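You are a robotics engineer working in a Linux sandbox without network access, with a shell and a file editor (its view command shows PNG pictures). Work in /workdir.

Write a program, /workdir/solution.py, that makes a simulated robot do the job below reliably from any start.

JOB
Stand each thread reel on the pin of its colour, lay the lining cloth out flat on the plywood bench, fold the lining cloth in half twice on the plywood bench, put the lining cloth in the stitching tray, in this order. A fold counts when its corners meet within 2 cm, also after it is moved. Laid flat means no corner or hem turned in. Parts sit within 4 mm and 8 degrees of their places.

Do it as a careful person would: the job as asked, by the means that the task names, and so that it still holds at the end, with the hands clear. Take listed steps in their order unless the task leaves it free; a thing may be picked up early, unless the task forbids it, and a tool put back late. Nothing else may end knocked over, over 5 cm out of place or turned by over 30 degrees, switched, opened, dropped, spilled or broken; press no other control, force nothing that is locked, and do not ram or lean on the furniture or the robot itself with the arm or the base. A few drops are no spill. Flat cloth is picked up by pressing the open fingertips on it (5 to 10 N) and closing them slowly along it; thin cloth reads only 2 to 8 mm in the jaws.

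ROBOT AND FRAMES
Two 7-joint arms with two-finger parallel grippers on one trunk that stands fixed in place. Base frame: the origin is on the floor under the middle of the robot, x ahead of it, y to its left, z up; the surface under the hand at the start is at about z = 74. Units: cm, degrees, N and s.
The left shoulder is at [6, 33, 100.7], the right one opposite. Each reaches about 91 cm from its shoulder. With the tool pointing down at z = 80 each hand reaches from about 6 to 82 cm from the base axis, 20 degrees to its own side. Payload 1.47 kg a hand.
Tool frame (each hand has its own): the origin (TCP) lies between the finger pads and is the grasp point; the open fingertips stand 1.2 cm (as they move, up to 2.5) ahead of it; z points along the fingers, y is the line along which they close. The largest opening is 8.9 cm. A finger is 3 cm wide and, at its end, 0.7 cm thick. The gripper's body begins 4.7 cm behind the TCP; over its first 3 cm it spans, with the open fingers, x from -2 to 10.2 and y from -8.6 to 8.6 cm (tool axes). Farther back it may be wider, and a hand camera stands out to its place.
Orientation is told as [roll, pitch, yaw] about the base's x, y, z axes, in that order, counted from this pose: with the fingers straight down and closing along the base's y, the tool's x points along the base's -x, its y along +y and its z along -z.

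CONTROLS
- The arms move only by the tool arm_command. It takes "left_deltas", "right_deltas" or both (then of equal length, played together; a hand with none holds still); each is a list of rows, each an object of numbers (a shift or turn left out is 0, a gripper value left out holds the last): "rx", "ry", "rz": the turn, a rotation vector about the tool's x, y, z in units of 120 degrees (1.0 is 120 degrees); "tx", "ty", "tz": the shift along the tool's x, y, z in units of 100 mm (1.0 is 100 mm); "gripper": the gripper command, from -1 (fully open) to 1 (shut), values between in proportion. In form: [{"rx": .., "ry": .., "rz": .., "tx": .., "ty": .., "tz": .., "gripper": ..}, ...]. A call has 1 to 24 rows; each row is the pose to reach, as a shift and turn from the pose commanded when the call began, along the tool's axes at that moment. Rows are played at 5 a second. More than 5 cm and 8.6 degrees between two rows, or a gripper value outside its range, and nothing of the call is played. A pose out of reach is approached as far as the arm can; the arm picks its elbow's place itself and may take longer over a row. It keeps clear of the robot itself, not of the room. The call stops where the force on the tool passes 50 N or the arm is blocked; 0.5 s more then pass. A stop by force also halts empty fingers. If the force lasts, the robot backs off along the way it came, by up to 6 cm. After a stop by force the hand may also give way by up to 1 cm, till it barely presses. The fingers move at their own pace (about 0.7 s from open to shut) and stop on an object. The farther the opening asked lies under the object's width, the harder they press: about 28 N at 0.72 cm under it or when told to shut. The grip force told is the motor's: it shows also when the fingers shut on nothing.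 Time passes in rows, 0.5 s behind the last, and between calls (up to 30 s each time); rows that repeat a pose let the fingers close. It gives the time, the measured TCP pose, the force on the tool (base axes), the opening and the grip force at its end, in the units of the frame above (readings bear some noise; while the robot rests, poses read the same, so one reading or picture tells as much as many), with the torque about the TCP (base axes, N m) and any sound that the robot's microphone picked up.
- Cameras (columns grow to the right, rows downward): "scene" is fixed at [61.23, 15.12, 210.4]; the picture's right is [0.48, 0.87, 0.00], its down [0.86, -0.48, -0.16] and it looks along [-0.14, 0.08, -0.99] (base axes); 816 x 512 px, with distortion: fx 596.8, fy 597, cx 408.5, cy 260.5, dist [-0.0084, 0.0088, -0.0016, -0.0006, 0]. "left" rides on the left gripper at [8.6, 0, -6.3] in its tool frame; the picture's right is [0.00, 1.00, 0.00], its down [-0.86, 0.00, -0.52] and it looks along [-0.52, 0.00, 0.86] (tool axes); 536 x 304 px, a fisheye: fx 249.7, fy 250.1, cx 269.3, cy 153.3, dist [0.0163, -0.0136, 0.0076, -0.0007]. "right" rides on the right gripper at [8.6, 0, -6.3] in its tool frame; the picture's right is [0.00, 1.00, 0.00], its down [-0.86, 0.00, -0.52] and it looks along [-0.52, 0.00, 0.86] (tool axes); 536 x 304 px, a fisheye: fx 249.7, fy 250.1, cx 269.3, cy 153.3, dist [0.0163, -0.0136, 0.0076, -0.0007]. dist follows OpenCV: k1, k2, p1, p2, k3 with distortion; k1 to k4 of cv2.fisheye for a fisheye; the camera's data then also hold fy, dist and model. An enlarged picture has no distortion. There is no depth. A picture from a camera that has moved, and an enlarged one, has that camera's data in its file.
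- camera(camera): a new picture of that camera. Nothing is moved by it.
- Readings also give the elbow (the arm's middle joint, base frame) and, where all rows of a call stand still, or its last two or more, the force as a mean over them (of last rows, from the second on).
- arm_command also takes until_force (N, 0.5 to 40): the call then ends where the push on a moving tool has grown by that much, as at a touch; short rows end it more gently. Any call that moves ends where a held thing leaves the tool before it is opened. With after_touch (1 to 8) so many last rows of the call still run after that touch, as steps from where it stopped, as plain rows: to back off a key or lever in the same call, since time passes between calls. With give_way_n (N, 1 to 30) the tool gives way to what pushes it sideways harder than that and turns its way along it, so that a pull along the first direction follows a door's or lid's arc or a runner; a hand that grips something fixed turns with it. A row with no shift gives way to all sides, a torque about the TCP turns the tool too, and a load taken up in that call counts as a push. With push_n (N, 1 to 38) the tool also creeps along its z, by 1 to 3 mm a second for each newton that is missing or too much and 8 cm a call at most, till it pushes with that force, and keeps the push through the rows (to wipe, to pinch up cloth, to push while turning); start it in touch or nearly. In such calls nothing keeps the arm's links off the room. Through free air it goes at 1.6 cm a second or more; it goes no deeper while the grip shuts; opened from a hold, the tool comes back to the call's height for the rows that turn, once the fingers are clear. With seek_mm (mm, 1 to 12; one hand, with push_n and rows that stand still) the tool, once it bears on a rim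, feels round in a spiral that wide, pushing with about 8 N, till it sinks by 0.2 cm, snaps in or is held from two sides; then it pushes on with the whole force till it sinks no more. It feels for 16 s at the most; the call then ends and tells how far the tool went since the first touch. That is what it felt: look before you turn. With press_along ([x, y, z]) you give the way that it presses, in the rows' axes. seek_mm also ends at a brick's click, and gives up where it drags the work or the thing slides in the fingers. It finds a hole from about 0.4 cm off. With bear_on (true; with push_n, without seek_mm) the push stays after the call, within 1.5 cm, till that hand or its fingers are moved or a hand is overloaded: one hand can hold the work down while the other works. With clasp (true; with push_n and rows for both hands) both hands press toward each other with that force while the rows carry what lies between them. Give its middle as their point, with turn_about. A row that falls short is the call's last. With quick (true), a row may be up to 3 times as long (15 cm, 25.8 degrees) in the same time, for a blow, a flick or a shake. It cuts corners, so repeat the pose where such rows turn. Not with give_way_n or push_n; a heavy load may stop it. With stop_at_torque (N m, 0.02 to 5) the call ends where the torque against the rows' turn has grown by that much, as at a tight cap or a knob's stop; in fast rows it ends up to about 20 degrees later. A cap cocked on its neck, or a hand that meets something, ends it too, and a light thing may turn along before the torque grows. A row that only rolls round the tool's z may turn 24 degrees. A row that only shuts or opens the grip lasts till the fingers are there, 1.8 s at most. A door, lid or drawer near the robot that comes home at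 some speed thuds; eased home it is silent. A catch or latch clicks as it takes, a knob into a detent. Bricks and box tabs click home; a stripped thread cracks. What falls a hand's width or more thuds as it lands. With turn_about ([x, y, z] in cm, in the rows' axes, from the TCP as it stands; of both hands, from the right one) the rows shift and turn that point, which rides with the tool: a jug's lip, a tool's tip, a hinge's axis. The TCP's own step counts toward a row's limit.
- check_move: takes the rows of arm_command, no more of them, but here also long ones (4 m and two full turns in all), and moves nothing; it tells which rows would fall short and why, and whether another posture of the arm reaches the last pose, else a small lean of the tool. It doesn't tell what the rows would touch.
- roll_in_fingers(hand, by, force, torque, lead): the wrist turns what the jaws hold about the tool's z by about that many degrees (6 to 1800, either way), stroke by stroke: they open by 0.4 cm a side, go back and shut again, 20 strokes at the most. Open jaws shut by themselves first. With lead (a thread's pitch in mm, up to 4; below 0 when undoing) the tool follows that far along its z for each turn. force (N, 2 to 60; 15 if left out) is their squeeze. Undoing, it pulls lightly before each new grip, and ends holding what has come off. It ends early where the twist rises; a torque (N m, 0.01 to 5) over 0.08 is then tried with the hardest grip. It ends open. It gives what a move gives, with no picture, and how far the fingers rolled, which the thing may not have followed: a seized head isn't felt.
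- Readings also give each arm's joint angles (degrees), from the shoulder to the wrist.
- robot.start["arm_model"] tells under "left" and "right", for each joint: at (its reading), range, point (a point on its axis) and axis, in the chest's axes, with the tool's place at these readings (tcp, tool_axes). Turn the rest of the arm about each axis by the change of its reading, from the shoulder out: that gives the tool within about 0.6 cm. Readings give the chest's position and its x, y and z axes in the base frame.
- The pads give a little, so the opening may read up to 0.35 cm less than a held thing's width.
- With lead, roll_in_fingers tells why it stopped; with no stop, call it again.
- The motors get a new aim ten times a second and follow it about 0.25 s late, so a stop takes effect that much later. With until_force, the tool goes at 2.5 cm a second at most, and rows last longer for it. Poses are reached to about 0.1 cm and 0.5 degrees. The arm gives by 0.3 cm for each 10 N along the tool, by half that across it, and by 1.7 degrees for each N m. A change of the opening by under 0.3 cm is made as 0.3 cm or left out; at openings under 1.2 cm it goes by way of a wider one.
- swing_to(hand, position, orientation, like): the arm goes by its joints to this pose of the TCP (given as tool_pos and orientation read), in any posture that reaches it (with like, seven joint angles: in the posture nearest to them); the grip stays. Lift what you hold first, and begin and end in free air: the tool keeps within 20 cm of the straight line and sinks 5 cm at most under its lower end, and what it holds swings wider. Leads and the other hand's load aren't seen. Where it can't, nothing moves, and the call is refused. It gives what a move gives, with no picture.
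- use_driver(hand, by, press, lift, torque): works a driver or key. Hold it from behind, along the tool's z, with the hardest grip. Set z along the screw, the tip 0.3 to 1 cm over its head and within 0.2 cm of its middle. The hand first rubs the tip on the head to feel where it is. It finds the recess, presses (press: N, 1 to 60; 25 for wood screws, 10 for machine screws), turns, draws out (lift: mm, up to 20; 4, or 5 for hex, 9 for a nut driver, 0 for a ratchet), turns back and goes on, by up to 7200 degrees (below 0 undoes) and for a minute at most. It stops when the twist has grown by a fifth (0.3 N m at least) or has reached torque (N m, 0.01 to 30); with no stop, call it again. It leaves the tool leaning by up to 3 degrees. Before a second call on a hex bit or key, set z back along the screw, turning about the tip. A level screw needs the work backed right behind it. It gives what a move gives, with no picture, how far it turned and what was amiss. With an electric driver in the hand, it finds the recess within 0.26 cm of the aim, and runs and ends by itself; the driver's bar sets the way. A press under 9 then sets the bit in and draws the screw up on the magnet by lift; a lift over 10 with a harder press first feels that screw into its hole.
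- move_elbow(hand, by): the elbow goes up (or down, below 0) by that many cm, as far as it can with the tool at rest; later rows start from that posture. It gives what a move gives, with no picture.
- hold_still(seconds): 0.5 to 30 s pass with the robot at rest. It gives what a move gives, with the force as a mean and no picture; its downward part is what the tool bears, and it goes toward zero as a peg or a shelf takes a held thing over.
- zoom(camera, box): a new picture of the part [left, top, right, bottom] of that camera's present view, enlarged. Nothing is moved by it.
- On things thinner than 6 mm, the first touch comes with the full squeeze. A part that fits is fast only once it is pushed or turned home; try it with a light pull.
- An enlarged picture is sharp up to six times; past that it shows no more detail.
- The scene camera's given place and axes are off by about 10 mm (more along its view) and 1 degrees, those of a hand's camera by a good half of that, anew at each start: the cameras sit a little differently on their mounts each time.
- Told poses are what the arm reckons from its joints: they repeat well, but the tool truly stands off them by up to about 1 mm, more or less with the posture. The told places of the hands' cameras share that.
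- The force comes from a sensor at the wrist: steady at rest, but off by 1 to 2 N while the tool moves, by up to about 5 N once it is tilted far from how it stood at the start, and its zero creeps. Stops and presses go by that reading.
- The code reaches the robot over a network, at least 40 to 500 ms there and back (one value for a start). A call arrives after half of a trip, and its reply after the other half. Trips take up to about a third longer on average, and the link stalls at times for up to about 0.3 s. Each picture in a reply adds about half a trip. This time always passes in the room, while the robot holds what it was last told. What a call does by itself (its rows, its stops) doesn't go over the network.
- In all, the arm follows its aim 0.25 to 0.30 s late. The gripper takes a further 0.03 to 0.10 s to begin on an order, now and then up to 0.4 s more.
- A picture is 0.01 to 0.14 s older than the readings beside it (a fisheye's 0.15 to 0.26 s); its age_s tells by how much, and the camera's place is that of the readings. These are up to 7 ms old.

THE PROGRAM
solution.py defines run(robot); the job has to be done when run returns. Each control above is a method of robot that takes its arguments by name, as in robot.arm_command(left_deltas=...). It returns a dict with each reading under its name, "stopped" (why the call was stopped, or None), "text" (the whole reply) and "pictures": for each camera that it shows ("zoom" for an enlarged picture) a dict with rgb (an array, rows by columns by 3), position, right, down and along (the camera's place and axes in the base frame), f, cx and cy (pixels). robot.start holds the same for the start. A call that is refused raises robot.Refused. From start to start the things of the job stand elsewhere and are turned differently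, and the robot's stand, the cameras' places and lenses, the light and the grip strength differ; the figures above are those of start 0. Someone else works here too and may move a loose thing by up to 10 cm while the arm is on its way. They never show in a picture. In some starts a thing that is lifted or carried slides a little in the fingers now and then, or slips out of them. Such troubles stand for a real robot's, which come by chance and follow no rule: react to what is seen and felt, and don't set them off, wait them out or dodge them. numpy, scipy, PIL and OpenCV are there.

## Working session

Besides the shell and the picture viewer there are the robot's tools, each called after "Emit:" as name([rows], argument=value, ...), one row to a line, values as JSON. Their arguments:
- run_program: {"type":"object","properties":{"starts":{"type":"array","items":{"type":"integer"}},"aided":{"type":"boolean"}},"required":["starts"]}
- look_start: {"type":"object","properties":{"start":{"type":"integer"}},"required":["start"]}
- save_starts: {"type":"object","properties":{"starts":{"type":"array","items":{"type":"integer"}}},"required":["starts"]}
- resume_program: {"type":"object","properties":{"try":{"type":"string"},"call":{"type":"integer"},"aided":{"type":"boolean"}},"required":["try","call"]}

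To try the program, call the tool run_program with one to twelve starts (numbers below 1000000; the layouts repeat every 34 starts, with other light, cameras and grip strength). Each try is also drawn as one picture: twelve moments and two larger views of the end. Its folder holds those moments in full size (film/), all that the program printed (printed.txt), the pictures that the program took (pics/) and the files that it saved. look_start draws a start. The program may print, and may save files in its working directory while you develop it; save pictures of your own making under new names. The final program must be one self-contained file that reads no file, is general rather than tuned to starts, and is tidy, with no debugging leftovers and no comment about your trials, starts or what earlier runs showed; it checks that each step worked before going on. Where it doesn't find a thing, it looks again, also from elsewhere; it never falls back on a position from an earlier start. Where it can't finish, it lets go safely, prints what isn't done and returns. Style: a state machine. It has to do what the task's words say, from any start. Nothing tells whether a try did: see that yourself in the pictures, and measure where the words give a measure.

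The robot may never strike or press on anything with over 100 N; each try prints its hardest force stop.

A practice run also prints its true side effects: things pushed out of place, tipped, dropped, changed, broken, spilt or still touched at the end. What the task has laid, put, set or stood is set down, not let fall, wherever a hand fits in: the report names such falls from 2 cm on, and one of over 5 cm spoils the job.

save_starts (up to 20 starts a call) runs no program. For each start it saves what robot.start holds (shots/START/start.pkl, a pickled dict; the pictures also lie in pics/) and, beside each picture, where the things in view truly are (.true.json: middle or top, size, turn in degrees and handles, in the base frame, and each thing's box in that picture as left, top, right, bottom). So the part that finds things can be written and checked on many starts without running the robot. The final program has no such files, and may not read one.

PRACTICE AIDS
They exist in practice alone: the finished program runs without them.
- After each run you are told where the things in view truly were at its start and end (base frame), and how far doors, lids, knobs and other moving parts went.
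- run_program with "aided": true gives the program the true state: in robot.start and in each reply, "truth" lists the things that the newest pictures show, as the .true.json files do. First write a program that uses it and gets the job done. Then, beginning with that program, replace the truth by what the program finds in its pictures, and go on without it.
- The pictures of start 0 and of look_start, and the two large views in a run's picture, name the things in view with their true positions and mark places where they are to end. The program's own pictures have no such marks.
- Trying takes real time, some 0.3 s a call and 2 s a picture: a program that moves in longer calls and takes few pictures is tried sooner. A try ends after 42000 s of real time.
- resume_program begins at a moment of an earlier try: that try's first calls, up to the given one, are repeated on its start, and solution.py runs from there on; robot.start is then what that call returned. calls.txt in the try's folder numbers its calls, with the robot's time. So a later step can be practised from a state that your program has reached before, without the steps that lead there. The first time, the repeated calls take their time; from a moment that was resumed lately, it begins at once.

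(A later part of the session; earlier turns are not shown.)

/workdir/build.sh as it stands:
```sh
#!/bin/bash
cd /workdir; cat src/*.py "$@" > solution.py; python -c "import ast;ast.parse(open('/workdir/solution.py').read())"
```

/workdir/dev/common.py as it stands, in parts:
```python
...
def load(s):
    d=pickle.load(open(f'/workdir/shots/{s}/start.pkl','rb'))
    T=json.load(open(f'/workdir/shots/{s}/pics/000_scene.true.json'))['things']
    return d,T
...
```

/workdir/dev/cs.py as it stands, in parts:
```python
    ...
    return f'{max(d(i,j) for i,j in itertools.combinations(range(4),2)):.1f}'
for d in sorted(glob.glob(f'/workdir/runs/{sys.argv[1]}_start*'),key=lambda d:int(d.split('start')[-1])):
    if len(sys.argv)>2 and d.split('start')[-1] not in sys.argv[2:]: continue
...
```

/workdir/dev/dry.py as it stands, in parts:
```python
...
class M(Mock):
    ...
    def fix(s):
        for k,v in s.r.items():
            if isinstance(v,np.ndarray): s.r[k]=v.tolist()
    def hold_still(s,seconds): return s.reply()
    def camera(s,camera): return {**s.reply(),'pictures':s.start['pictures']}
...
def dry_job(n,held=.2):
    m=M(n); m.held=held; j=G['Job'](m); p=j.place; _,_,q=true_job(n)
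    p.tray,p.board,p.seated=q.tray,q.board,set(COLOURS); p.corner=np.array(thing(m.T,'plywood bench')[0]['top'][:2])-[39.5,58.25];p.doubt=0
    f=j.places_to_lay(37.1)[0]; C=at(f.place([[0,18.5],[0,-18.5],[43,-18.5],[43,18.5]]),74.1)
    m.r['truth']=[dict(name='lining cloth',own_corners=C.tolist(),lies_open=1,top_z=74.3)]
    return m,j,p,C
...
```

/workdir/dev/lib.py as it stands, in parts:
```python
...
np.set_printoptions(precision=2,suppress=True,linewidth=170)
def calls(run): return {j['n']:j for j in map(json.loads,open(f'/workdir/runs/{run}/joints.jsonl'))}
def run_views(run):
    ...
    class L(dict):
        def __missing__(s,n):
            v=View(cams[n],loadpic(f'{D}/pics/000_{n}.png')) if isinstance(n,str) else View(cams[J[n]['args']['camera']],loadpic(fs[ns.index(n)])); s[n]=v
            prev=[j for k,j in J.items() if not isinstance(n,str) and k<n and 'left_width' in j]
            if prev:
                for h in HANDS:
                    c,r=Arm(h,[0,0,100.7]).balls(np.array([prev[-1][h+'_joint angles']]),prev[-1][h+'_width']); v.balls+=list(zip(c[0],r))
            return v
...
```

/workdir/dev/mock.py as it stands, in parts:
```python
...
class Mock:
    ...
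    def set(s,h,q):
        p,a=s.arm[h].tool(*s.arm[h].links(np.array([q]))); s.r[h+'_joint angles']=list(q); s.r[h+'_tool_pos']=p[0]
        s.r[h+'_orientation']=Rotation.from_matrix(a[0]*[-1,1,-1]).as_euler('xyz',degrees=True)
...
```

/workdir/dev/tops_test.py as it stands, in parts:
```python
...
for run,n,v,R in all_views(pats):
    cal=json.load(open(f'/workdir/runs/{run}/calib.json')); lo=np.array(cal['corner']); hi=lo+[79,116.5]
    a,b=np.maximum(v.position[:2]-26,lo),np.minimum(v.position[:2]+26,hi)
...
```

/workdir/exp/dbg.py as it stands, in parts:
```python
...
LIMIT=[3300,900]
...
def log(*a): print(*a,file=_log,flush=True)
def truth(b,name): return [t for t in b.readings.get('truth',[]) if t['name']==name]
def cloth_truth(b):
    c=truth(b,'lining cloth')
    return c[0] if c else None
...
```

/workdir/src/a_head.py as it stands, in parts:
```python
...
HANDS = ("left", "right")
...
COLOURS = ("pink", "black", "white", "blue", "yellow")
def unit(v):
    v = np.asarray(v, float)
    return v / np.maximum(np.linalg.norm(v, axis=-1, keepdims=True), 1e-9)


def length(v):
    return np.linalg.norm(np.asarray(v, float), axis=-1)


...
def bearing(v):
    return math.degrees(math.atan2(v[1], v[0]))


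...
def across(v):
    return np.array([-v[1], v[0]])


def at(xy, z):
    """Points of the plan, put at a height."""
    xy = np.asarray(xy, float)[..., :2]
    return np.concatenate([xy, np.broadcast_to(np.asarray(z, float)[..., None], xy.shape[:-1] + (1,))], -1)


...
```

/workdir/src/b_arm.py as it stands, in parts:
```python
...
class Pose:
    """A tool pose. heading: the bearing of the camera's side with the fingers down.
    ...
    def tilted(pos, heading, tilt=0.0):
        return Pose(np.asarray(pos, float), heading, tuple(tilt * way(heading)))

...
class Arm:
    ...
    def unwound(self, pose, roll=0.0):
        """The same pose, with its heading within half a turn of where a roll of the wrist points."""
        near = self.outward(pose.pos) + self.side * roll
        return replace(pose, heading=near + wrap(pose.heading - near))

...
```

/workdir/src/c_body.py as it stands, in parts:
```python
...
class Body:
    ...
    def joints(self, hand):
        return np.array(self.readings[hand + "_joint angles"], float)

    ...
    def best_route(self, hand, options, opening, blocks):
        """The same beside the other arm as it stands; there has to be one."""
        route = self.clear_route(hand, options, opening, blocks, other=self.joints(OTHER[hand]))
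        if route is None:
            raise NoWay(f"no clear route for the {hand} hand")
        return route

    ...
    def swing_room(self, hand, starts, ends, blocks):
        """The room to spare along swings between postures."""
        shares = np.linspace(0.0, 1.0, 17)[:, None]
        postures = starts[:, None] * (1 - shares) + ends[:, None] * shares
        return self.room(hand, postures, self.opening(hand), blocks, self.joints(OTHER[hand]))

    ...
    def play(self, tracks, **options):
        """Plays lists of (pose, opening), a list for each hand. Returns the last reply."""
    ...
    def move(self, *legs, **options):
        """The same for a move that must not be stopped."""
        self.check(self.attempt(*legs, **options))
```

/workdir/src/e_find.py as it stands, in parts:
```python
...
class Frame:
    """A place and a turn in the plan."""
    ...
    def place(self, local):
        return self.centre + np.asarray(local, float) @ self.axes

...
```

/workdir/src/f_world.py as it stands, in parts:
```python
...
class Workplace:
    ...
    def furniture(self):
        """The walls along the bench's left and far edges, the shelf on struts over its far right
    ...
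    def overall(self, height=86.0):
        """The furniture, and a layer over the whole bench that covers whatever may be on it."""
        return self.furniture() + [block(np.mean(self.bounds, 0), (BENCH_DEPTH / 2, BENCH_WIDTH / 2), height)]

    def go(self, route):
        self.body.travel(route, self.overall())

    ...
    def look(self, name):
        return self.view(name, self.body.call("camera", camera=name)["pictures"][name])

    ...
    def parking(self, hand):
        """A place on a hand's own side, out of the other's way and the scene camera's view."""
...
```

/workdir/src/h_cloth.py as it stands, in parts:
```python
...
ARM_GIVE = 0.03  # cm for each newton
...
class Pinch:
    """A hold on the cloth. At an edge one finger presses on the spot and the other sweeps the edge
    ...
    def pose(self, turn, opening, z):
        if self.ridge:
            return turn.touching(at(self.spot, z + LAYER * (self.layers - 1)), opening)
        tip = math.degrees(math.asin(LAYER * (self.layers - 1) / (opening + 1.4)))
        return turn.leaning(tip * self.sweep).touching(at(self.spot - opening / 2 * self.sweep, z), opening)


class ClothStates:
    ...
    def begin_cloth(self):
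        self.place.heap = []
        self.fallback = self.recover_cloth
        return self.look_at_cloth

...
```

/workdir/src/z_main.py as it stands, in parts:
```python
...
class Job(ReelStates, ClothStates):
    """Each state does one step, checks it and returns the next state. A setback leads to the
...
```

View /workdir/tmp/a.png

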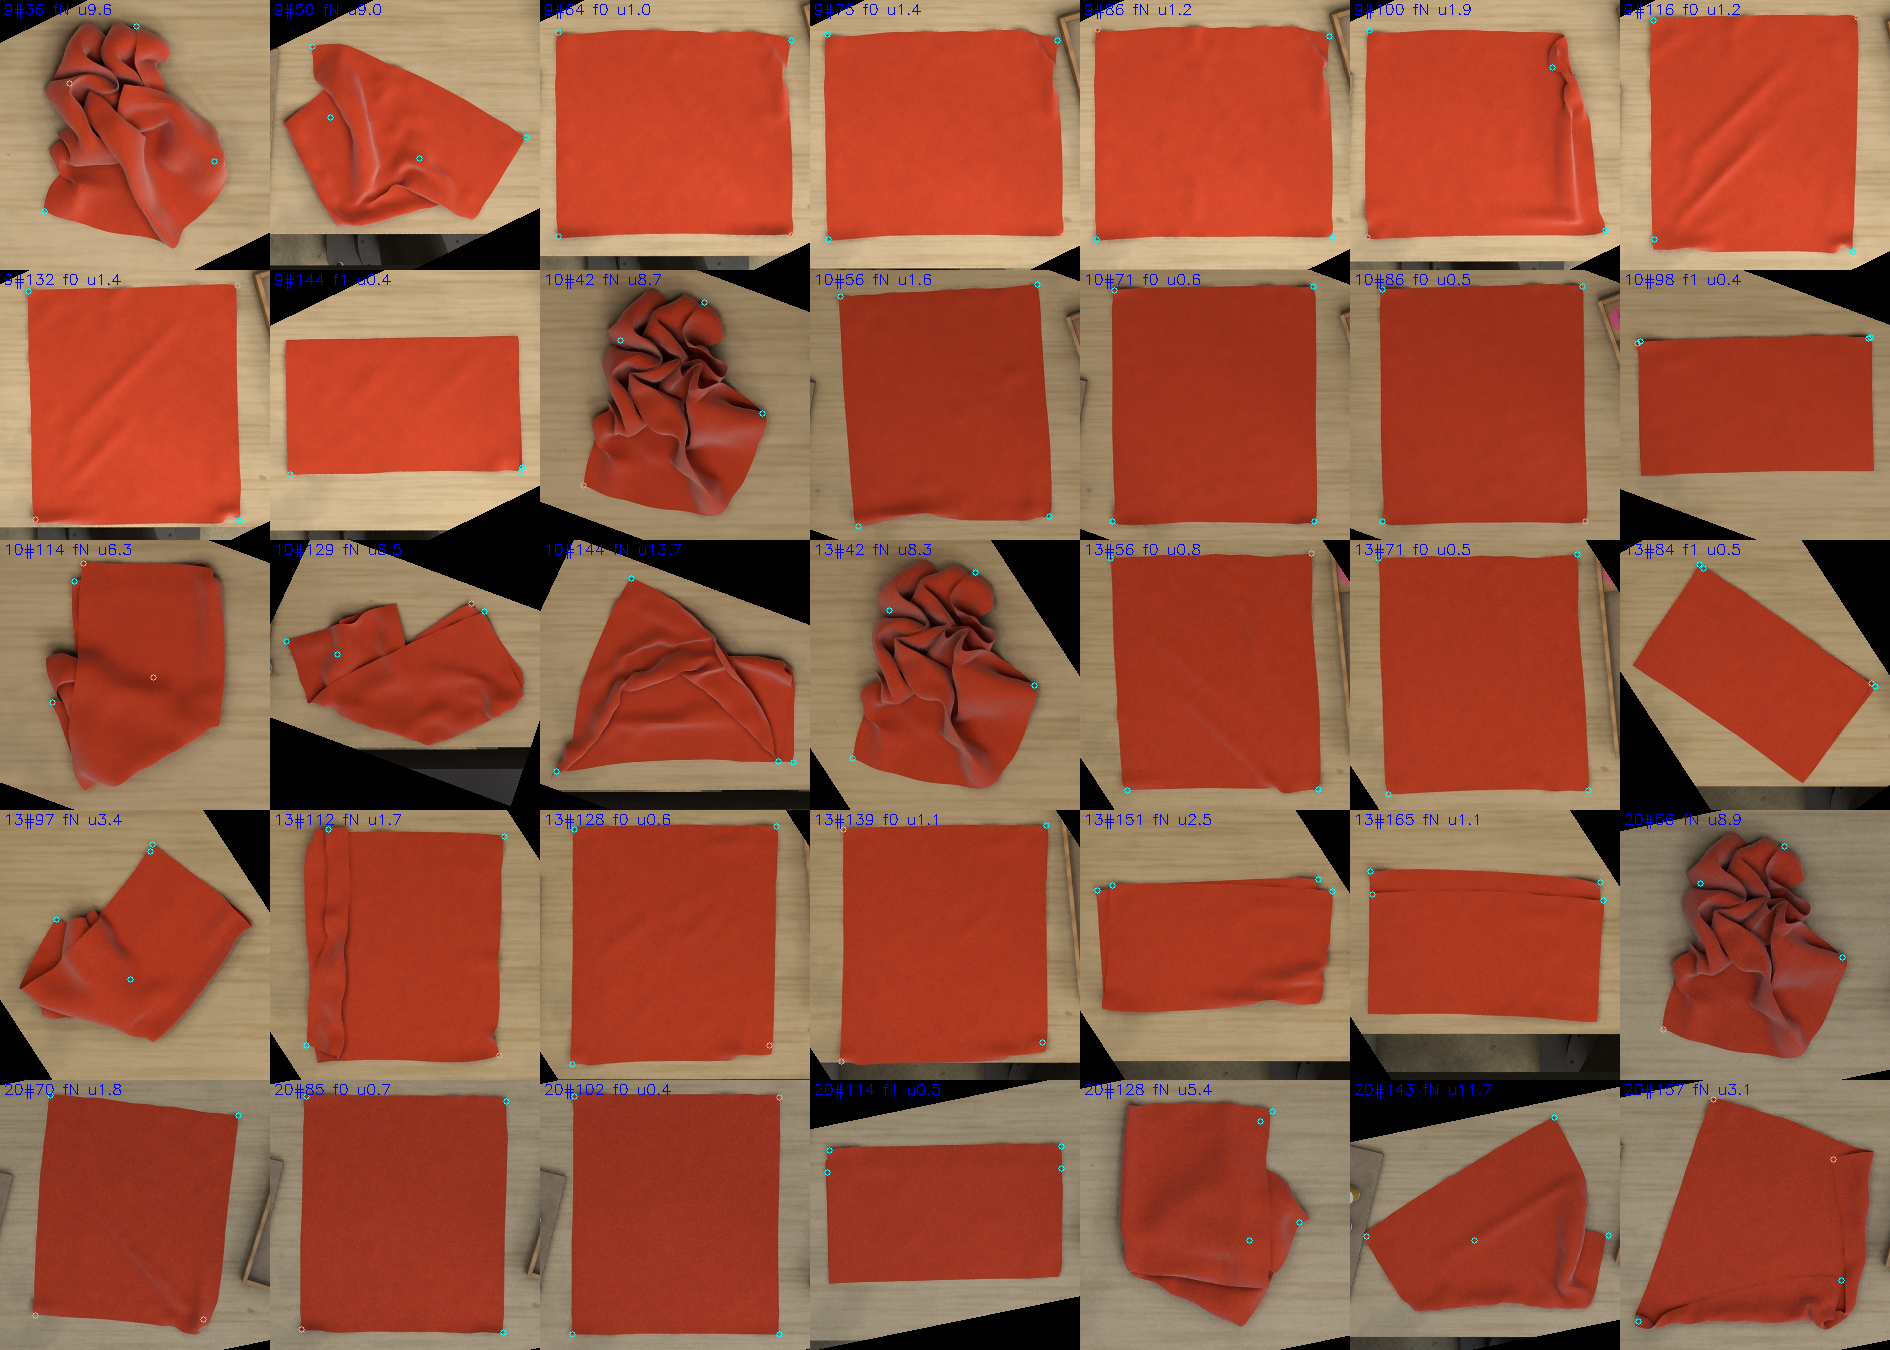

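```bash
cd /workdir/dev && python looks.py 011 2 11 17 19 size=270 cols=7 n=42
```

```text
35
```

View /workdir/tmp/a.png

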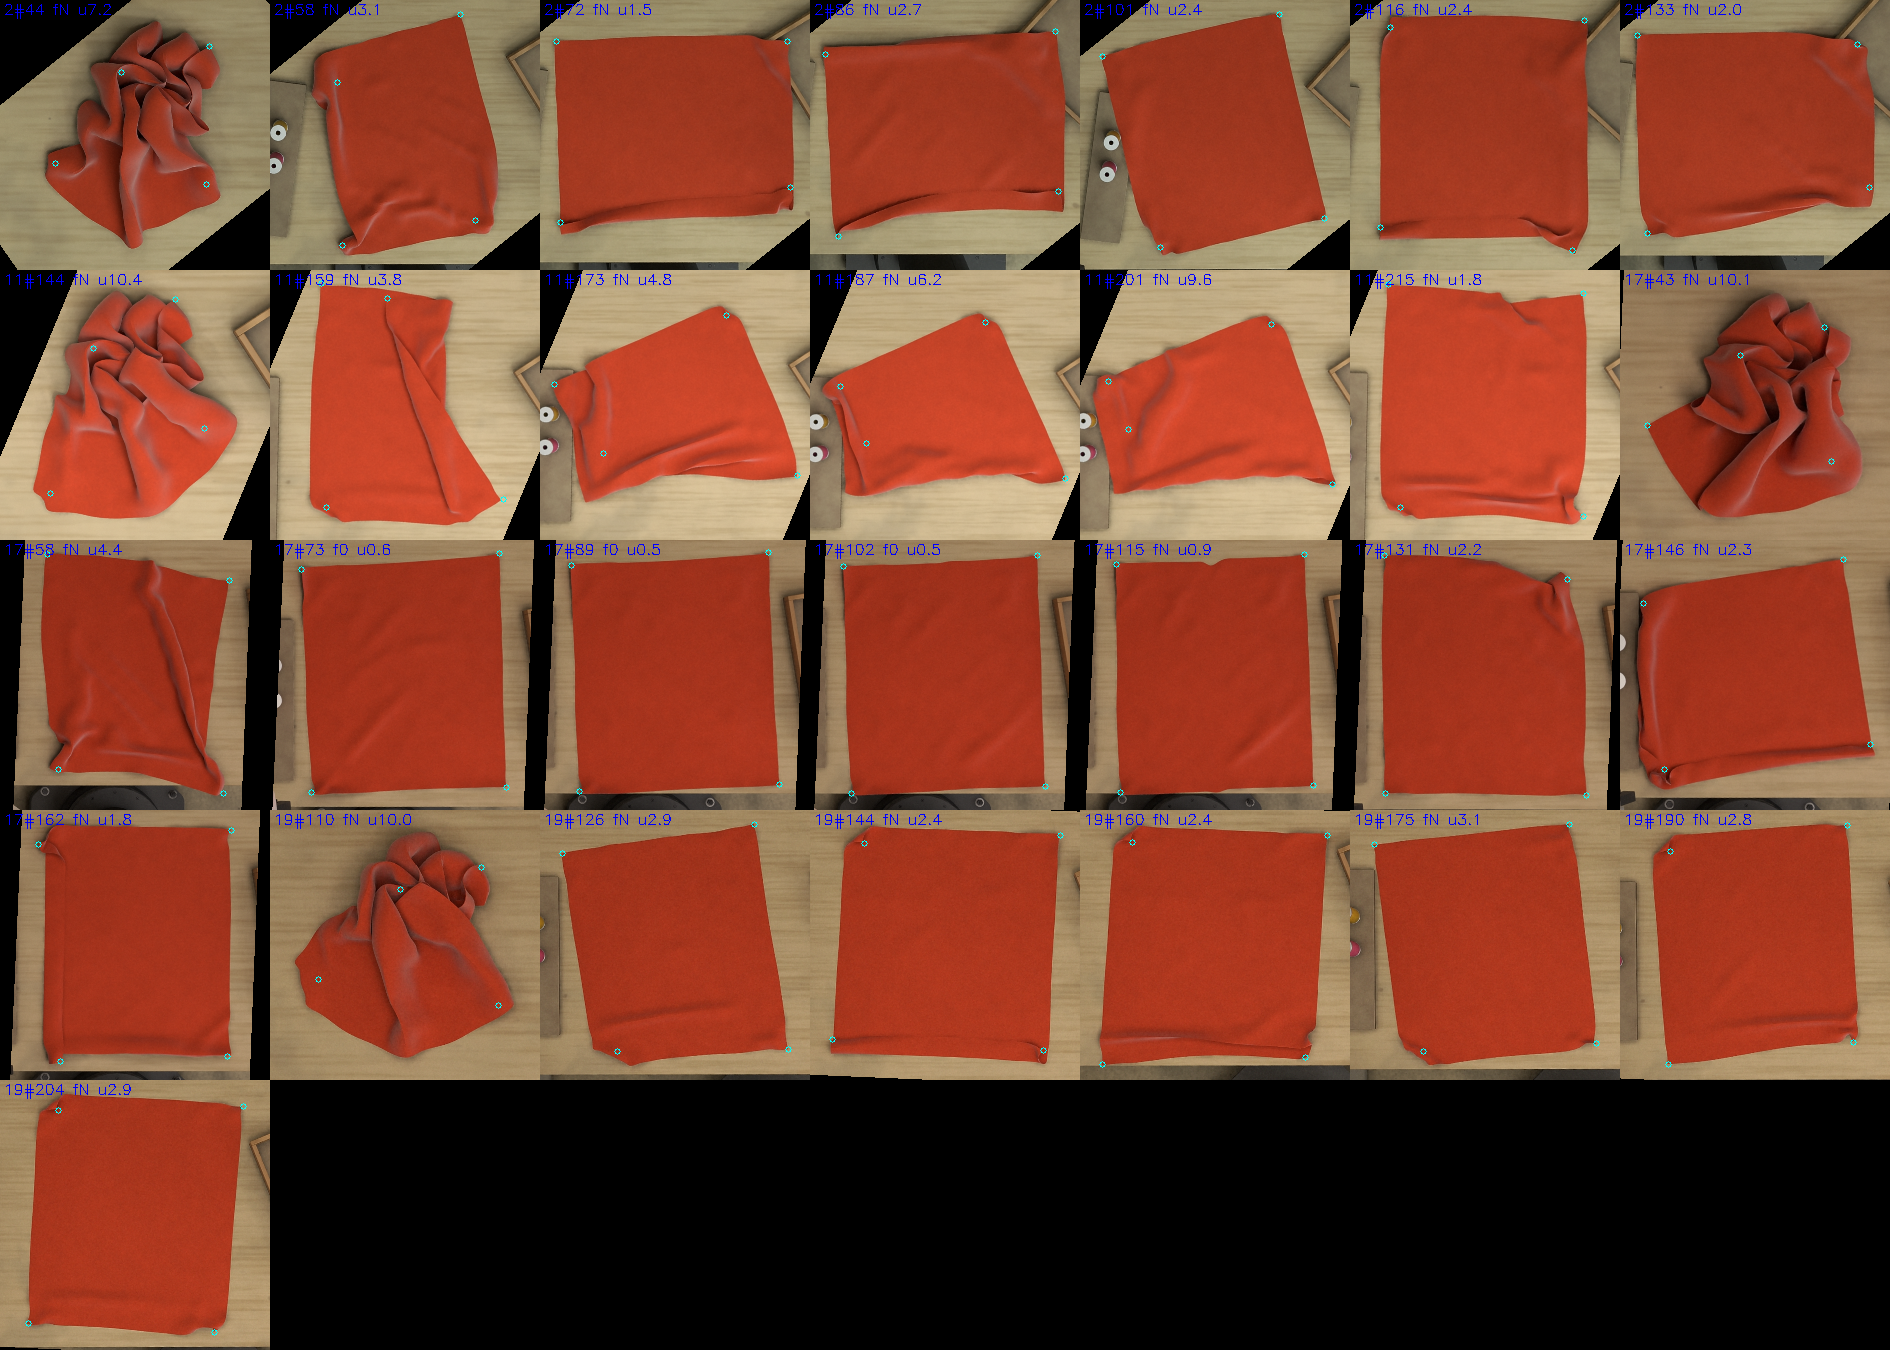

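```bash
cd /workdir && sed -n '95,101p' runs/011_start10/calls.txt | cut -c1-150; head -3 runs/011_start10/calls.txt | cut -c1-200
cat > dev/mkres.py <<'E'
"""mkres.py run:call ... -> exp/res.py with the calibrations of those moments"""
import sys,json
M={}
for a in sys.argv[1:]:
    run,n=a.split(':'); D='/workdir/runs/'+run.replace('_','_start')
    J={j['n']:j for j in map(json.loads,open(D+'/joints.jsonl'))}
    k=max(i for i in J if i<=int(n) and 'left_width' in J[i])
    M[a]=dict(json.load(open(D+'/calib.json')),t=J[k]['time_s'])
open('/workdir/exp/res.py','w').write('\nMOMENTS='+repr(M)+'''
class _Proxy:
    def __init__(s,r,start): s._r,s.start=r,start
    def __getattr__(s,k): return getattr(s._r,k)
def resumed(robot):
    st=dict(robot.start); st.update(robot.hold_still(seconds=.5)); pics={}
    for c in('left','right','scene'):
        r=robot.camera(camera=c); pics[c]=r['pictures'][c]
    st['pictures']=pics; st['truth']=r.get('truth',[])
    name=min(MOMENTS,key=lambda k:abs(MOMENTS[k]['t']+2-st['time_s'])); M=MOMENTS[name]; log('MOMENT',name,st['time_s'])
    global find_bench
    fb=find_bench; find_bench=lambda v:np.array(M['corner'])
    j=Job(_Proxy(robot,st)); p=j.place; find_bench=fb
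    for c,(e,w) in M['cams'].items(): p.cameras[c].error=np.array(e); p.cameras[c].wood=np.array(w,np.float32)
    p.doubt=0.; p.tray=Frame(np.array(M['tray'][:2]),M['tray'][2]); p.board=M['board'] and Frame(np.array(M['board'][:2]),M['board'][2])
    for t in truth(j.body,'stitching tray'):
        if 'centre' in t and length(np.array(t['centre'][:2])-p.tray.centre)>1.5: log('TRAY MOVED',t)
    for c,t in zip(COLOURS,truth(j.body,'thread reel')):
        if t['centre'][2]>78.5: p.seated=set(COLOURS)
        else: p.standing[c]=np.array(t['centre'])+[0,0,2.8]
    _json.dump({k:v for k,v in M.items() if k!='t'},open('calib.json','w'))
    j.begin_cloth(); _cloth[0]=1
    return name,j
def CT(j): return np.array(cloth_truth(j.body)['own_corners'])
def run(robot):
    try: experiment(*resumed(robot))
    except _Watchdog: print('WATCHDOG')
    except Exception: log('CRASH',_tb.format_exc()); print(_tb.format_exc()[-600:])
''')
E
python dev/mkres.py 011_10:98 011_2:72 011_13:56
cat > exp/x4.py <<'E'

LIMIT[:]=[900,400]
def ridge(j,hand,spot,sweep,opening,force,layers=1,n=10,heading=None,tilt=0,first=True):
    b=j.body; p=Pinch(np.array(spot),np.array(sweep),opening,layers,True,force)
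    turn=b.arm[hand].unwound(Pose.tilted(at(spot,74),bearing(sweep)+90 if heading is None else heading,tilt))
    if first: j.place.go(b.best_route(hand,[(0,[p.pose(turn,opening,88)])],5.,j.place.furniture()))
    b.move({hand:p.pose(turn,opening,77),'open':{hand:opening}},{hand:p.pose(turn,opening,75),'speed':10.},{hand:p.pose(turn,opening,74),'speed':3.})
    z=74+ARM_GIVE*(b.force(hand)[2]-force)
    b.move({hand:p.pose(turn,opening,z),'speed':2.}); F=[b.force(hand)[2]]
    os_=np.linspace(opening,0,n+1); h=n//2
    b.play({hand:[(p.pose(turn,o,z),o) for o in os_[1:h+1]]}); F.append(b.force(hand)[2]); j.place.look(hand)
    b.play({hand:[(p.pose(turn,o,z if o>1. else 74.),o) for o in [*os_[h+1:],0,0]]}); F.append(b.force(hand)[2]); j.place.look(hand)
    return p,turn,z,F
def unridge(j,hand,p,turn,z,n=8):
    b=j.body
    b.play({hand:[(p.pose(turn,o,z),o) for o in np.linspace(0,p.opening,n)]+[(p.pose(turn,p.opening,z+u),p.opening) for u in(0,.5,3)]})
def experiment(name,j):
    b=j.body
    if name!='011_10:98': return
    for k,(pos,opening,force) in enumerate(((.5,6.5,11),(.25,6.5,18),(.75,8.5,11))):
        C=CT(j); o=np.argsort(C[:,1]); a,c=C[o[:2],:2].mean(0),C[o[2:],:2].mean(0); u=unit(c-a)
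        p,turn,z,F=ridge(j,'left',a+pos*(c-a)+2*across(u),u,opening,force,2,heading=bearing(u)-90,first=not k)
        print(opening,force,'F',F,'w',b.opening('left'),'moved',((CT(j)-C)[o,:2]@u))
        unridge(j,'left',p,turn,z); print('   back',((CT(j)-C)[o,:2]@u))
E
./build.sh exp/dbg.py exp/res.py exp/x4.py
```

```text
95 241.7 s swing_to
96 245.6 s swing_to
97 245.9 s camera
98 246.3 s zoom
99 253.7 s swing_to
100 257.2 s swing_to
101 260.7 s swing_to
1 2.9 s swing_to
2 3.1 s camera
3 5.8 s swing_to
```

Emit:
resume_program(try="011_start10", call=98, aided=true)

```text
start 10: the program ran to its end; ended at 260 s after 10 calls; force stops 0; side effects: lining is still touched; picture: runs/012_start10/film.png
truly, at the start (base frame, cm): stitching tray middle [53.4, -29.0, 76.7], turned -71.0 degrees; thread reel middle [32.6, 40.7, 77.7], turned -40.0 degrees; thread reel middle [65.8, 20.1, 76.8], turned 164.0 degrees; thread reel middle [40.7, 43.2, 77.7], turned -100.0 degrees; thread reel middle [46.8, 42.1, 77.7], turned -100.0 degrees; thread reel middle [50.6, 25.6, 76.8], turned -79.0 degrees; lining cloth middle [45.4, 6.7, 76.1], its own corners [[51.3, 12.8, 74.1], [56.0, 2.3, 74.1], [42.2, -4.9, 74.1], [33.3, 17.3, 74.1]], 28% lying open; plywood bench top [59.5, 0.7, 74.0], turned -90.0 degrees; stitching tray top [50.1, -30.1, 74.5], turned -71.0 degrees; reel board middle [40.7, 43.2, 74.4], turned -100.0 degrees
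truly, at the end (base frame, cm): stitching tray middle [53.4, -29.0, 76.7], turned -71.0 degrees; thread reel middle [32.6, 40.7, 77.7], turned -40.0 degrees; thread reel middle [58.2, 53.0, 76.8], turned -163.0 degrees; thread reel middle [40.7, 43.2, 77.7], turned -100.0 degrees; thread reel middle [46.8, 42.1, 77.7], turned -100.0 degrees; thread reel middle [52.0, 53.0, 76.8], turned -46.0 degrees; lining cloth middle [46.1, 13.3, 74.2], its own corners [[56.7, 30.0, 74.6], [57.3, -2.4, 74.1], [57.5, -2.5, 74.1], [57.1, 29.2, 74.9]], 48% lying open; plywood bench top [59.5, 0.7, 74.0], turned -90.0 degrees; stitching tray top [50.1, -30.1, 74.5], turned -71.0 degrees; reel board middle [40.7, 43.2, 74.4], turned -100.0 degrees
WATCHDOG
```

```bash
cd /workdir; ls runs | tail -2; cat runs/012*/log.txt | cut -c1-200 | head -50
```

```text
011_start9
012_start10
MOMENT 011_10:98 247.7
  #1 [251.1s real 869 cpu 1] swing  L [53.4  13.78 90.08] h1 l[-0.  0.] w3.53 F[0.9 0.  0.1] dq 51 off 0.6
  #2 [253.2s real 875 cpu 1] arm_c  L [53.46 13.81 76.18] h1 l[0. 0.] w6.51 F[0.3 0.5 2. ]
      C 54.9,32.6,74.7 55.7,-4.6,74.1 55.8,-4.9,74.1 55.2,32.2,75.0 0.51 75.0
  #3 [254.2s real 880 cpu 1] arm_c  L [53.45 13.76 76.13] h1 l[0. 0.] w6.6 F[-0.6  1.4  8. ]
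      C 54.9,32.6,74.7 55.7,-4.6,74.1 55.8,-4.9,74.1 55.2,32.1,75.0 0.51 75.0
  #4 [256.6s real 896 cpu 1] arm_c  L [53.63 13.66 76.59] h1 l[ 0. -0.] w3.32 F[ 1.4 -0.1 11.2]
      C 56.4,30.4,74.6 57.3,-2.5,74.1 57.4,-2.7,74.1 56.8,29.8,74.9 0.48 76.1
  #5 camera left
  #6 [259.6s real 919 cpu 1] arm_c  L [53.53 13.85 76.83] h1 l[-0.  0.] w0.93 F[-0.6  1.5 17.3]
      C 56.7,30.0,74.6 57.3,-2.4,74.1 57.5,-2.5,74.1 57.1,29.2,74.9 0.48 76.3
WATCHDOG
```

```bash
cd /workdir; sed -i "s/    global find_bench/    global find_bench,_t0\n    _t0=_time.time()/" dev/mkres.py; python dev/mkres.py 011_10:98 011_2:72 011_13:56; ./build.sh exp/dbg.py exp/res.py exp/x4.py
```

```text
(no output)
```

Emit:
resume_program(try="011_start10", call=98, aided=true)

```text
start 10: the program ran to its end; ended at 302 s after 26 calls; force stops 0; side effects: none; picture: runs/013_start10/film.png
truly, at the start (base frame, cm): stitching tray middle [53.4, -29.0, 76.7], turned -71.0 degrees; thread reel middle [32.6, 40.7, 77.7], turned -40.0 degrees; thread reel middle [65.8, 20.1, 76.8], turned 164.0 degrees; thread reel middle [40.7, 43.2, 77.7], turned -100.0 degrees; thread reel middle [46.8, 42.1, 77.7], turned -100.0 degrees; thread reel middle [50.6, 25.6, 76.8], turned -79.0 degrees; lining cloth middle [45.4, 6.7, 76.1], its own corners [[51.3, 12.8, 74.1], [56.0, 2.3, 74.1], [42.2, -4.9, 74.1], [33.3, 17.3, 74.1]], 28% lying open; plywood bench top [59.5, 0.7, 74.0], turned -90.0 degrees; stitching tray top [50.1, -30.1, 74.5], turned -71.0 degrees; reel board middle [40.7, 43.2, 74.4], turned -100.0 degrees
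truly, at the end (base frame, cm): stitching tray middle [53.4, -29.0, 76.7], turned -71.0 degrees; thread reel middle [32.6, 40.7, 77.7], turned -40.0 degrees; thread reel middle [58.2, 53.0, 76.8], turned -163.0 degrees; thread reel middle [40.7, 43.2, 77.7], turned -100.0 degrees; thread reel middle [46.8, 42.1, 77.7], turned -100.0 degrees; thread reel middle [52.0, 53.0, 76.8], turned -46.0 degrees; lining cloth middle [47.0, 13.9, 74.3], its own corners [[56.3, 30.6, 74.9], [58.6, -1.8, 74.1], [58.9, -1.9, 74.1], [56.6, 29.6, 74.7]], 47% lying open; plywood bench top [59.5, 0.7, 74.0], turned -90.0 degrees; stitching tray top [50.1, -30.1, 74.5], turned -71.0 degrees; reel board middle [40.7, 43.2, 74.4], turned -100.0 degrees
6.5 11 F [np.float64(7.4), np.float64(10.7), np.float64(11.6)] w 1.4 moved [ 2.57  2.27 -3.64 -2.73]
   back [ 2.07  1.87 -2.22 -1.72]
6.5 18 F [np.float64(11.4), np.float64(17.9), np.float64(18.2)] w 1.21 moved [2.87 2.38 0.8  0.7 ]
   back [2.77 2.57 0.7  0.7 ]
8.5 11 F [np.float64(7.7), np.float64(11.0), np.float64(13.5)] w 1.52 moved [-1.83 -1.93 -3.72 -3.83]
   back [-1.73 -1.93 -1.1  -1.02]
```

```bash
cd /workdir; ls runs/013*/pics | head -30; grep -v "  C " runs/013*/log.txt | cut -c1-160 | head -50
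```

```text
130_zoom.json
130_zoom.png
132_left.json
132_left.png
133_right.json
133_right.png
134_scene.json
134_scene.png
139_left.json
139_left.png
141_left.json
141_left.png
147_left.json
147_left.png
149_left.json
149_left.png
155_left.json
155_left.png
157_left.json
157_left.png
MOMENT 011_10:98 247.7
  #1 [251.1s real 4 cpu 1] swing  L [53.44 13.72 90.09] h1 l[ 0. -0.] w3.53 F[ 0.7 -0.4  0.1] dq 51 off 0.2
  #2 [253.2s real 8 cpu 1] arm_c  L [53.4  13.89 76.17] h1 l[-0. -0.] w6.51 F[-0.7  0.7  3.5]
  #3 [254.2s real 13 cpu 1] arm_c  L [53.41 13.84 76.13] h1 l[0. 0.] w6.57 F[-1.6  1.4  7.4]
  #4 [256.4s real 26 cpu 1] arm_c  L [53.66 13.63 76.63] h1 l[1. 0.] w3.01 F[ 0.6 -0.1 10.7]
  #5 camera left
  #6 [259.4s real 46 cpu 1] arm_c  L [53.53 13.74 76.66] h1 l[-0.  0.] w1.4 F[ 1.9 -0.3 11.6]
  #7 camera left
  #8 [272.6s real 137 cpu 1] arm_c  L [52.96 13.91 78.05] h1 l[-1. -0.] w6.45 F[ 0.2 -0.1  0.1]
  #9 [274.5s real 145 cpu 1] arm_c  L [55.01  5.52 76.19] h1 l[-0.  0.] w6.48 F[-0.6  0.1  2.6]
  #10 [275.8s real 153 cpu 1] arm_c  L [55.06  5.41 76.13] h2 l[0. 0.] w6.6 F[-2.8  1.2 11.4]
  #11 [278.1s real 173 cpu 1] arm_c  L [55.33  5.41 76.62] h2 l[ 1. -0.] w3.32 F[-0.1  0.6 17.9]
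  #12 camera left
  #13 [281.0s real 199 cpu 1] arm_c  L [55.18  5.26 76.69] h2 l[ 1. -0.] w1.21 F[ 2.  -1.1 18.2]
  #14 camera left
  #15 [284.9s real 233 cpu 1] arm_c  L [54.31  5.88 77.26] h1 l[-1.  0.] w6.48 F[ 0.3 -0.3  0.1]
  #16 [287.2s real 243 cpu 1] arm_c  L [54.77 23.28 75.58] h3 l[-0.  0.] w8.49 F[-0.3 -0.1  3.1]
  #17 [288.2s real 250 cpu 1] arm_c  L [54.8  23.2  75.51] h4 l[0. 0.] w8.59 F[-1.6  0.7  7.7]
  #18 [290.1s real 262 cpu 1] arm_c  L [55.06 23.32 76.55] h4 l[ 1. -0.] w4.19 F[ 0.8  1.9 11. ]
  #19 camera left
  #20 [292.9s real 279 cpu 1] arm_c  L [54.89 23.21 76.69] h4 l[ 0. -0.] w1.52 F[ 1.6  1.3 13.5]
  #21 camera left
  #22 [301.5s real 329 cpu 1] arm_c  L [54.18 23.19 77.35] h4 l[-1.  0.] w8.53 F[ 0.6  0.  -0.4]
```

```bash
cd /workdir; cat > dev/mp.py <<'E'
"""mp.py glob [cols= crop= scale=] : plain montage"""
import sys,glob,cv2,numpy as np,os
kw=dict(a.split('=') for a in sys.argv[1:] if '=' in a); C=int(kw.get('cols',3)); ims=[]
for g in sys.argv[1:]:
    if '=' in g: continue
    for f in sorted(glob.glob(g)):
        im=cv2.imread(f)
        if 'crop' in kw: l,t,r,b=map(int,kw['crop'].split(',')); im=im[t:b,l:r]
        s=float(kw.get('scale',1)); im=cv2.resize(im,None,fx=s,fy=s,interpolation=cv2.INTER_AREA if s<1 else cv2.INTER_CUBIC)
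        if ims: im=cv2.resize(im,ims[0].shape[1::-1])
        cv2.putText(im,os.path.basename(f)[:-4],(3,14),0,.5,(255,0,0),1); ims.append(im)
while len(ims)%C: ims.append(ims[0]*0)
cv2.imwrite('/workdir/tmp/a.png',np.vstack([np.hstack(ims[i:i+C]) for i in range(0,len(ims),C)])); print(len(ims))
E
python dev/mp.py 'runs/013*/pics/1[3-5][179]_left.png' crop=140,100,400,304 scale=2
```

```text
6
```

View /workdir/tmp/a.png

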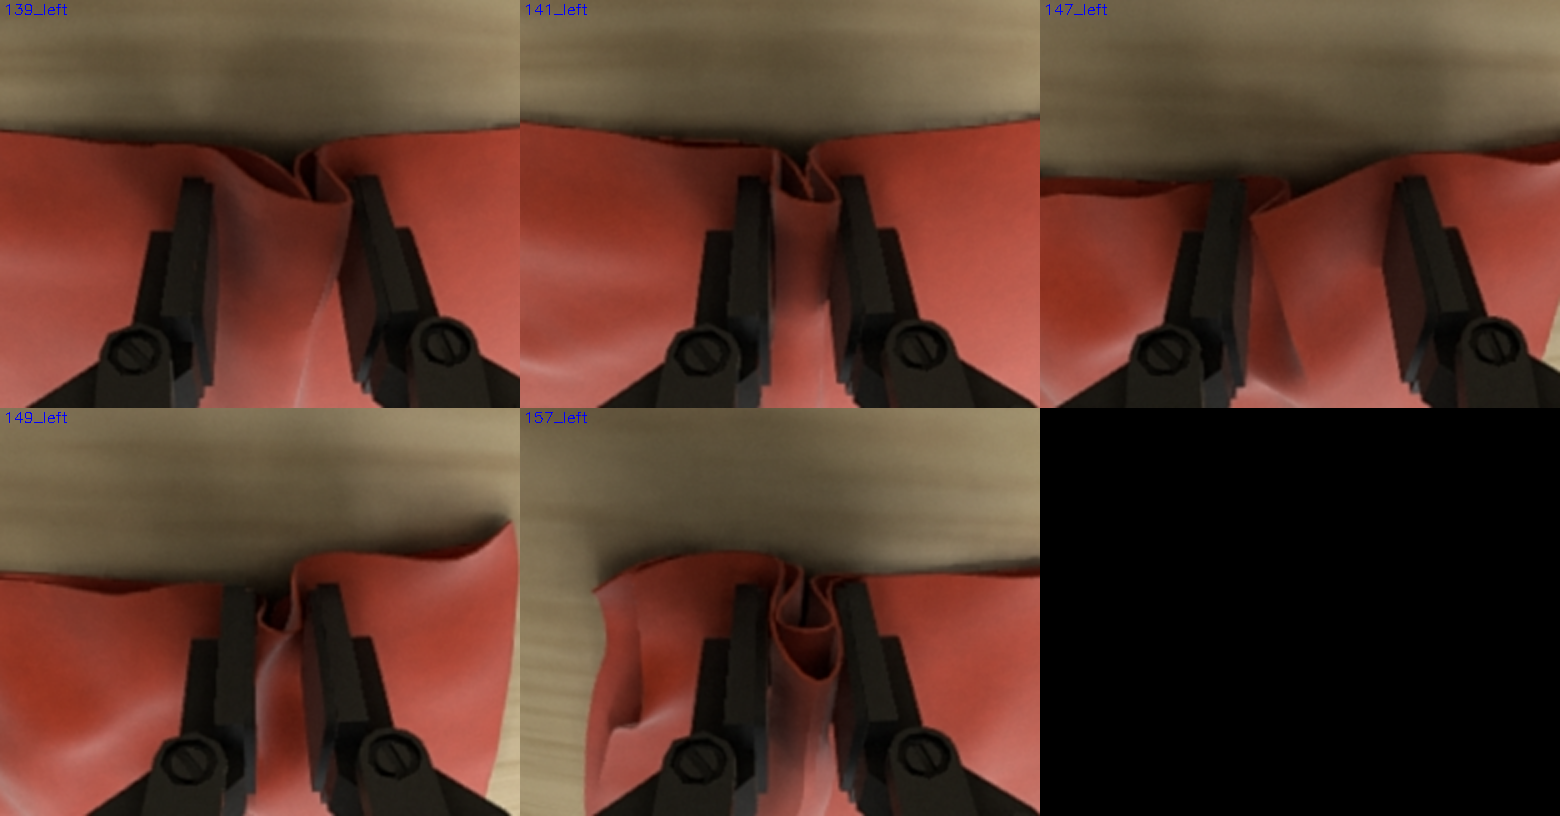

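```bash
cd /workdir; grep -n "note_tray" -B6 -A6 src/g_reels.py | sed -n '1,200p' | grep -n "def \|note_tray\|look" | cut -c1-170; sed -n '/def check_reels/,/^    def [a-z_]*(/p' src/g_reels.py; sed -n '/#108 /,/#116 /p' runs/011_start1/log.txt | cut -c1-200 | grep -v " C "; sed -n '/LOOK #139/,/LOOK #151/p' runs/011_start13/log.txt | grep -v "swing\|camera\|zoom" | cut -c1-190
```

```text
1:166-    def pin_reel(self):
7:172:        discs, _ = place.note_tray(place.look(hand))
21:191:        if self.colour not in place.note_tray(place.look(hand))[1]:
26:196-    def find_pins(self):
30:200-        view = place.look_at(self.hand, at(place.pin("white"), DISC_Z), 30 * (-1) ** self.tries["pins"], 12, 32)
31:201:        if not any(place.note_tray(view)):
32:202:            place.note_tray(place.look("scene"))
37:207-    def seen_seated(self, colours):
44:214:                seen.update(place.note_tray(place.look_at("right", middle, turn, tilt, 24))[1])
47:217-    def known_balls(self):
    def check_reels(self):
        """Makes sure that all reels stand on their pins, and where that leaves the tray."""
        place = self.place
        missing = place.seated - self.seen_seated(place.seated)
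        place.seated -= missing
        for colour in missing:
            self.last_seen = place.seat(colour)
        return self.choose_reel if missing else self.begin_cloth
  #108 [256.3s real 1491 cpu 17] arm_c  L [59.51 18.51 76.57] h0 l[7. 0.] w5.0 F[-0.2  0.2  3.1] R [26.6  18.3  76.38] h1 l[ 0. -0.] w5.0 F[ 0.2 -0.3  3.1]
  #109 [262.9s real 1555 cpu 18] arm_c  L [59.42 18.59 78.43] h0 l[7. 0.] w0.18 F[-0.3  0.   0. ] R [26.65 18.28 78.31] h0 l[ 0. -0.] w0.18 F[-0.3  0.1  0.5]
  PINCH right spot [26.65 18.29] in -90 layers 1 ridge True open 5.0 F 8.0 h0 lean [0. 0.] -> w 0.18
  PINCH left spot [59.75 18.52] in 90 layers 1 ridge True open 5.0 F 8.0 h0 lean [7. 0.] -> w 0.18
  #110 [266.6s real 1609 cpu 18] arm_c  L [60.58 28.37 98.9 ] h0 l[ 7. -0.] w0.18 F[-0.2 -0.2  0.1] R [27.88 27.95 98.83] h0 l[-0.  0.] w0.18 F[0.2 0.  0.4]
  #111 [270.7s real 1661 cpu 18] arm_c  L [60.96  4.22 77.24] h0 l[ 7. 30.] w0.18 F[-0.4  0.   0. ] R [28.01  4.   76.99] h0 l[-0. 30.] w0.18 F[-0.1  0.2  0.3]
  #112 [272.7s real 1672 cpu 18] arm_c  L [60.77  3.09 90.99] h0 l[ 7. 30.] w3.51 F[-0.4  0.1  0. ] R [28.05  2.89 90.99] h0 l[-0. 30.] w3.51 F[-0.1  0.   0.2]
STATE look_at_cloth
  #113 [275.4s real 1678 cpu 18] swing  L [32.   48.02 95.  ] h15 l[0. 0.] w3.51 F[-0.4  0.   0. ] dq 90 off 1.0
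SETBACK no clear way for the right arm
STATE recover_cloth
  #114 [276.7s real 1681 cpu 18] arm_c  L [32.02 48.02 95.01] h15 l[-0.  0.] w3.51 F[-0.4 -0.1 -0.1]
  #115 [277.6s real 1683 cpu 18] arm_c  R [28.06  2.93 91.  ] h0 l[-0. 30.] w3.51 F[-0.2 -0.2  0.2]
STATE look_at_cloth
SETBACK no clear way for the right arm
STATE recover_cloth
  #116 [278.8s real 1686 cpu 18] arm_c  L [32.02 48.02 95.01] h15 l[-0.  0.] w3.51 F[-0.4 -0.4 -0.1]
  LOOK #139 area 1580 sides [41.9  36.74 43.2  37.22] uneven 1.1 folds 0 way [0.58 0.81] stuck 0 (0.98, [[24.8, 31.8, 74.1], [28.3, -4.7, 74.1], [67.6, -5.5, 74.1], [66.9, 31.4, 74.6]])
STATE fold_cloth
  #142 [353.4s real 2062 cpu 30] arm_c  L [45.58 29.39 83.19] h92 l[-0. -0.] w4.99 F[-0.5 -0.4  0.2] R [46.77 -3.6  83.18] h-88 l[-0. -0.] w5.04 F[-0.1 -0.3 -0.1]
      C 24.8,31.8,74.1 28.3,-4.7,74.1 67.6,-5.5,74.1 66.9,31.4,74.6 0.98 75.6
  #143 [355.2s real 2071 cpu 30] arm_c  L [45.66 29.4  76.37] h92 l[-0. -0.] w5.04 F[-0.5 -0.8  1.8] R [46.81 -3.48 76.41] h-88 l[ 0. -0.] w5.04 F[-0.4 -0.4  2.5]
      C 24.8,31.8,74.1 28.3,-4.7,74.1 67.6,-5.5,74.1 66.9,31.4,74.6 0.98 75.6
  #144 [361.0s real 2147 cpu 30] arm_c  L [45.67 29.37 78.35] h92 l[-0. -0.] w0.2 F[-0.3 -0.3  0.2] R [46.66 -3.63 78.33] h-88 l[-0.  1.] w0.2 F[-0.1  0.   0. ]
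      C 26.4,31.8,74.1 27.1,-5.5,74.1 64.0,-6.6,74.1 64.9,30.5,74.6 0.88 77.5
  PINCH right spot [46.75 -3.54] in 2 layers 1 ridge True open 5.0 F 8.0 h-88 lean [ 0. -0.] -> w 0.2
  PINCH left spot [45.65 29.41] in -178 layers 1 ridge True open 5.0 F 8.0 h92 lean [-0.  0.] -> w 0.2
  #145 [365.0s real 2206 cpu 30] arm_c  L [60.52 32.48 98.75] h92 l[ 0. -0.] w0.2 F[-0.3 -0.4  0.1] R [61.63 -0.21 98.72] h-88 l[ 1. -0.] w0.2 F[ 0.1 -0.1 -0.1]
      C 57.7,35.5,77.0 62.1,-1.7,76.8 61.4,-3.9,78.9 61.9,33.1,76.8 0.1 97.9
  #146 [369.0s real 2254 cpu 30] arm_c  L [34.81 31.73 76.99] h92 l[ 0. -0.] w0.2 F[-0.1 -0.6  1.1] R [35.78 -1.26 77.16] h-88 l[-0.  0.] w0.2 F[0.2 0.2 0.3]
      C 53.7,35.1,75.2 55.3,-2.2,75.2 53.3,-4.5,74.1 54.5,32.5,75.0 0.49 76.3
  #147 [371.2s real 2268 cpu 30] arm_c  L [33.88 31.58 91.02] h92 l[-0. -0.] w3.52 F[-0.3 -0.3  0.1] R [34.85 -1.27 90.97] h-88 l[ 0. -0.] w3.52 F[ 0.4 -0.1 -0.1]
      C 53.5,35.1,75.2 55.3,-2.2,75.2 53.3,-4.5,74.1 54.2,32.6,75.0 0.51 76.8
STATE look_at_cloth
  LOOK #151 area 814 sides [36.64 21.01 40.2  21.57] uneven 2.5 folds None way [1.   0.03] stuck 0 (0.51, [[53.5, 35.1, 75.2], [55.3, -2.2, 75.2], [53.3, -4.5, 74.1], [54.2, 32.6, 75.0]])
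```

```bash
cd /workdir/dev; cat > pk.py <<'E'
from dry import *
m,j,p,C=dry_job(1); J=[json.loads(l) for l in open('/workdir/runs/011_start1/joints.jsonl')]; r=[x for x in J if x['n']==115][0]
for h in HANDS: m.set(h,np.array(r[h+'_joint angles']))
m.fix(); j.body.readings.update(m.r); b=j.body
R=p.parking('right'); print(R.keys[0],R.postures[0],R.room,b.joints('right'))
print(b.swing_room('right',b.joints('right')[None],R.postures[:1],p.overall()))
print(b.swing_room('right',b.joints('right')[None],R.postures[:1],p.furniture()))
print(b.swing_room('right',b.joints('right')[None],R.postures[:1],p.furniture()[:-1]))
E
python pk.py
```

```text
Pose(pos=array([ 21.01, -58.98, 101.  ]), heading=-45.0, lean=(np.float64(0.0), np.float64(-0.0))) [-60.   -35.33   0.   141.23  -0.    74.1  -15.  ] 2.6163908330348633 [-63.5  38.5 110.5 152.8 -38.6  23.5  77.4]
[[  1.33  -2.78  -6.03  -8.34  -9.68 -10.97 -11.33 -10.77  -9.42  -7.43  -4.94  -2.11   0.95   4.13   6.83   4.68   2.62]]
[[16.69 15.35 11.74  8.92  6.96  5.73  5.4   5.94  7.25  9.23 11.74 13.26 11.26  9.03  6.83  4.68  2.62]]
[[16.69 15.35 11.74  8.92  6.96  5.73  5.4   5.94  7.25  9.23 11.74 14.65 16.69 16.23 14.63 12.79 10.99]]
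```

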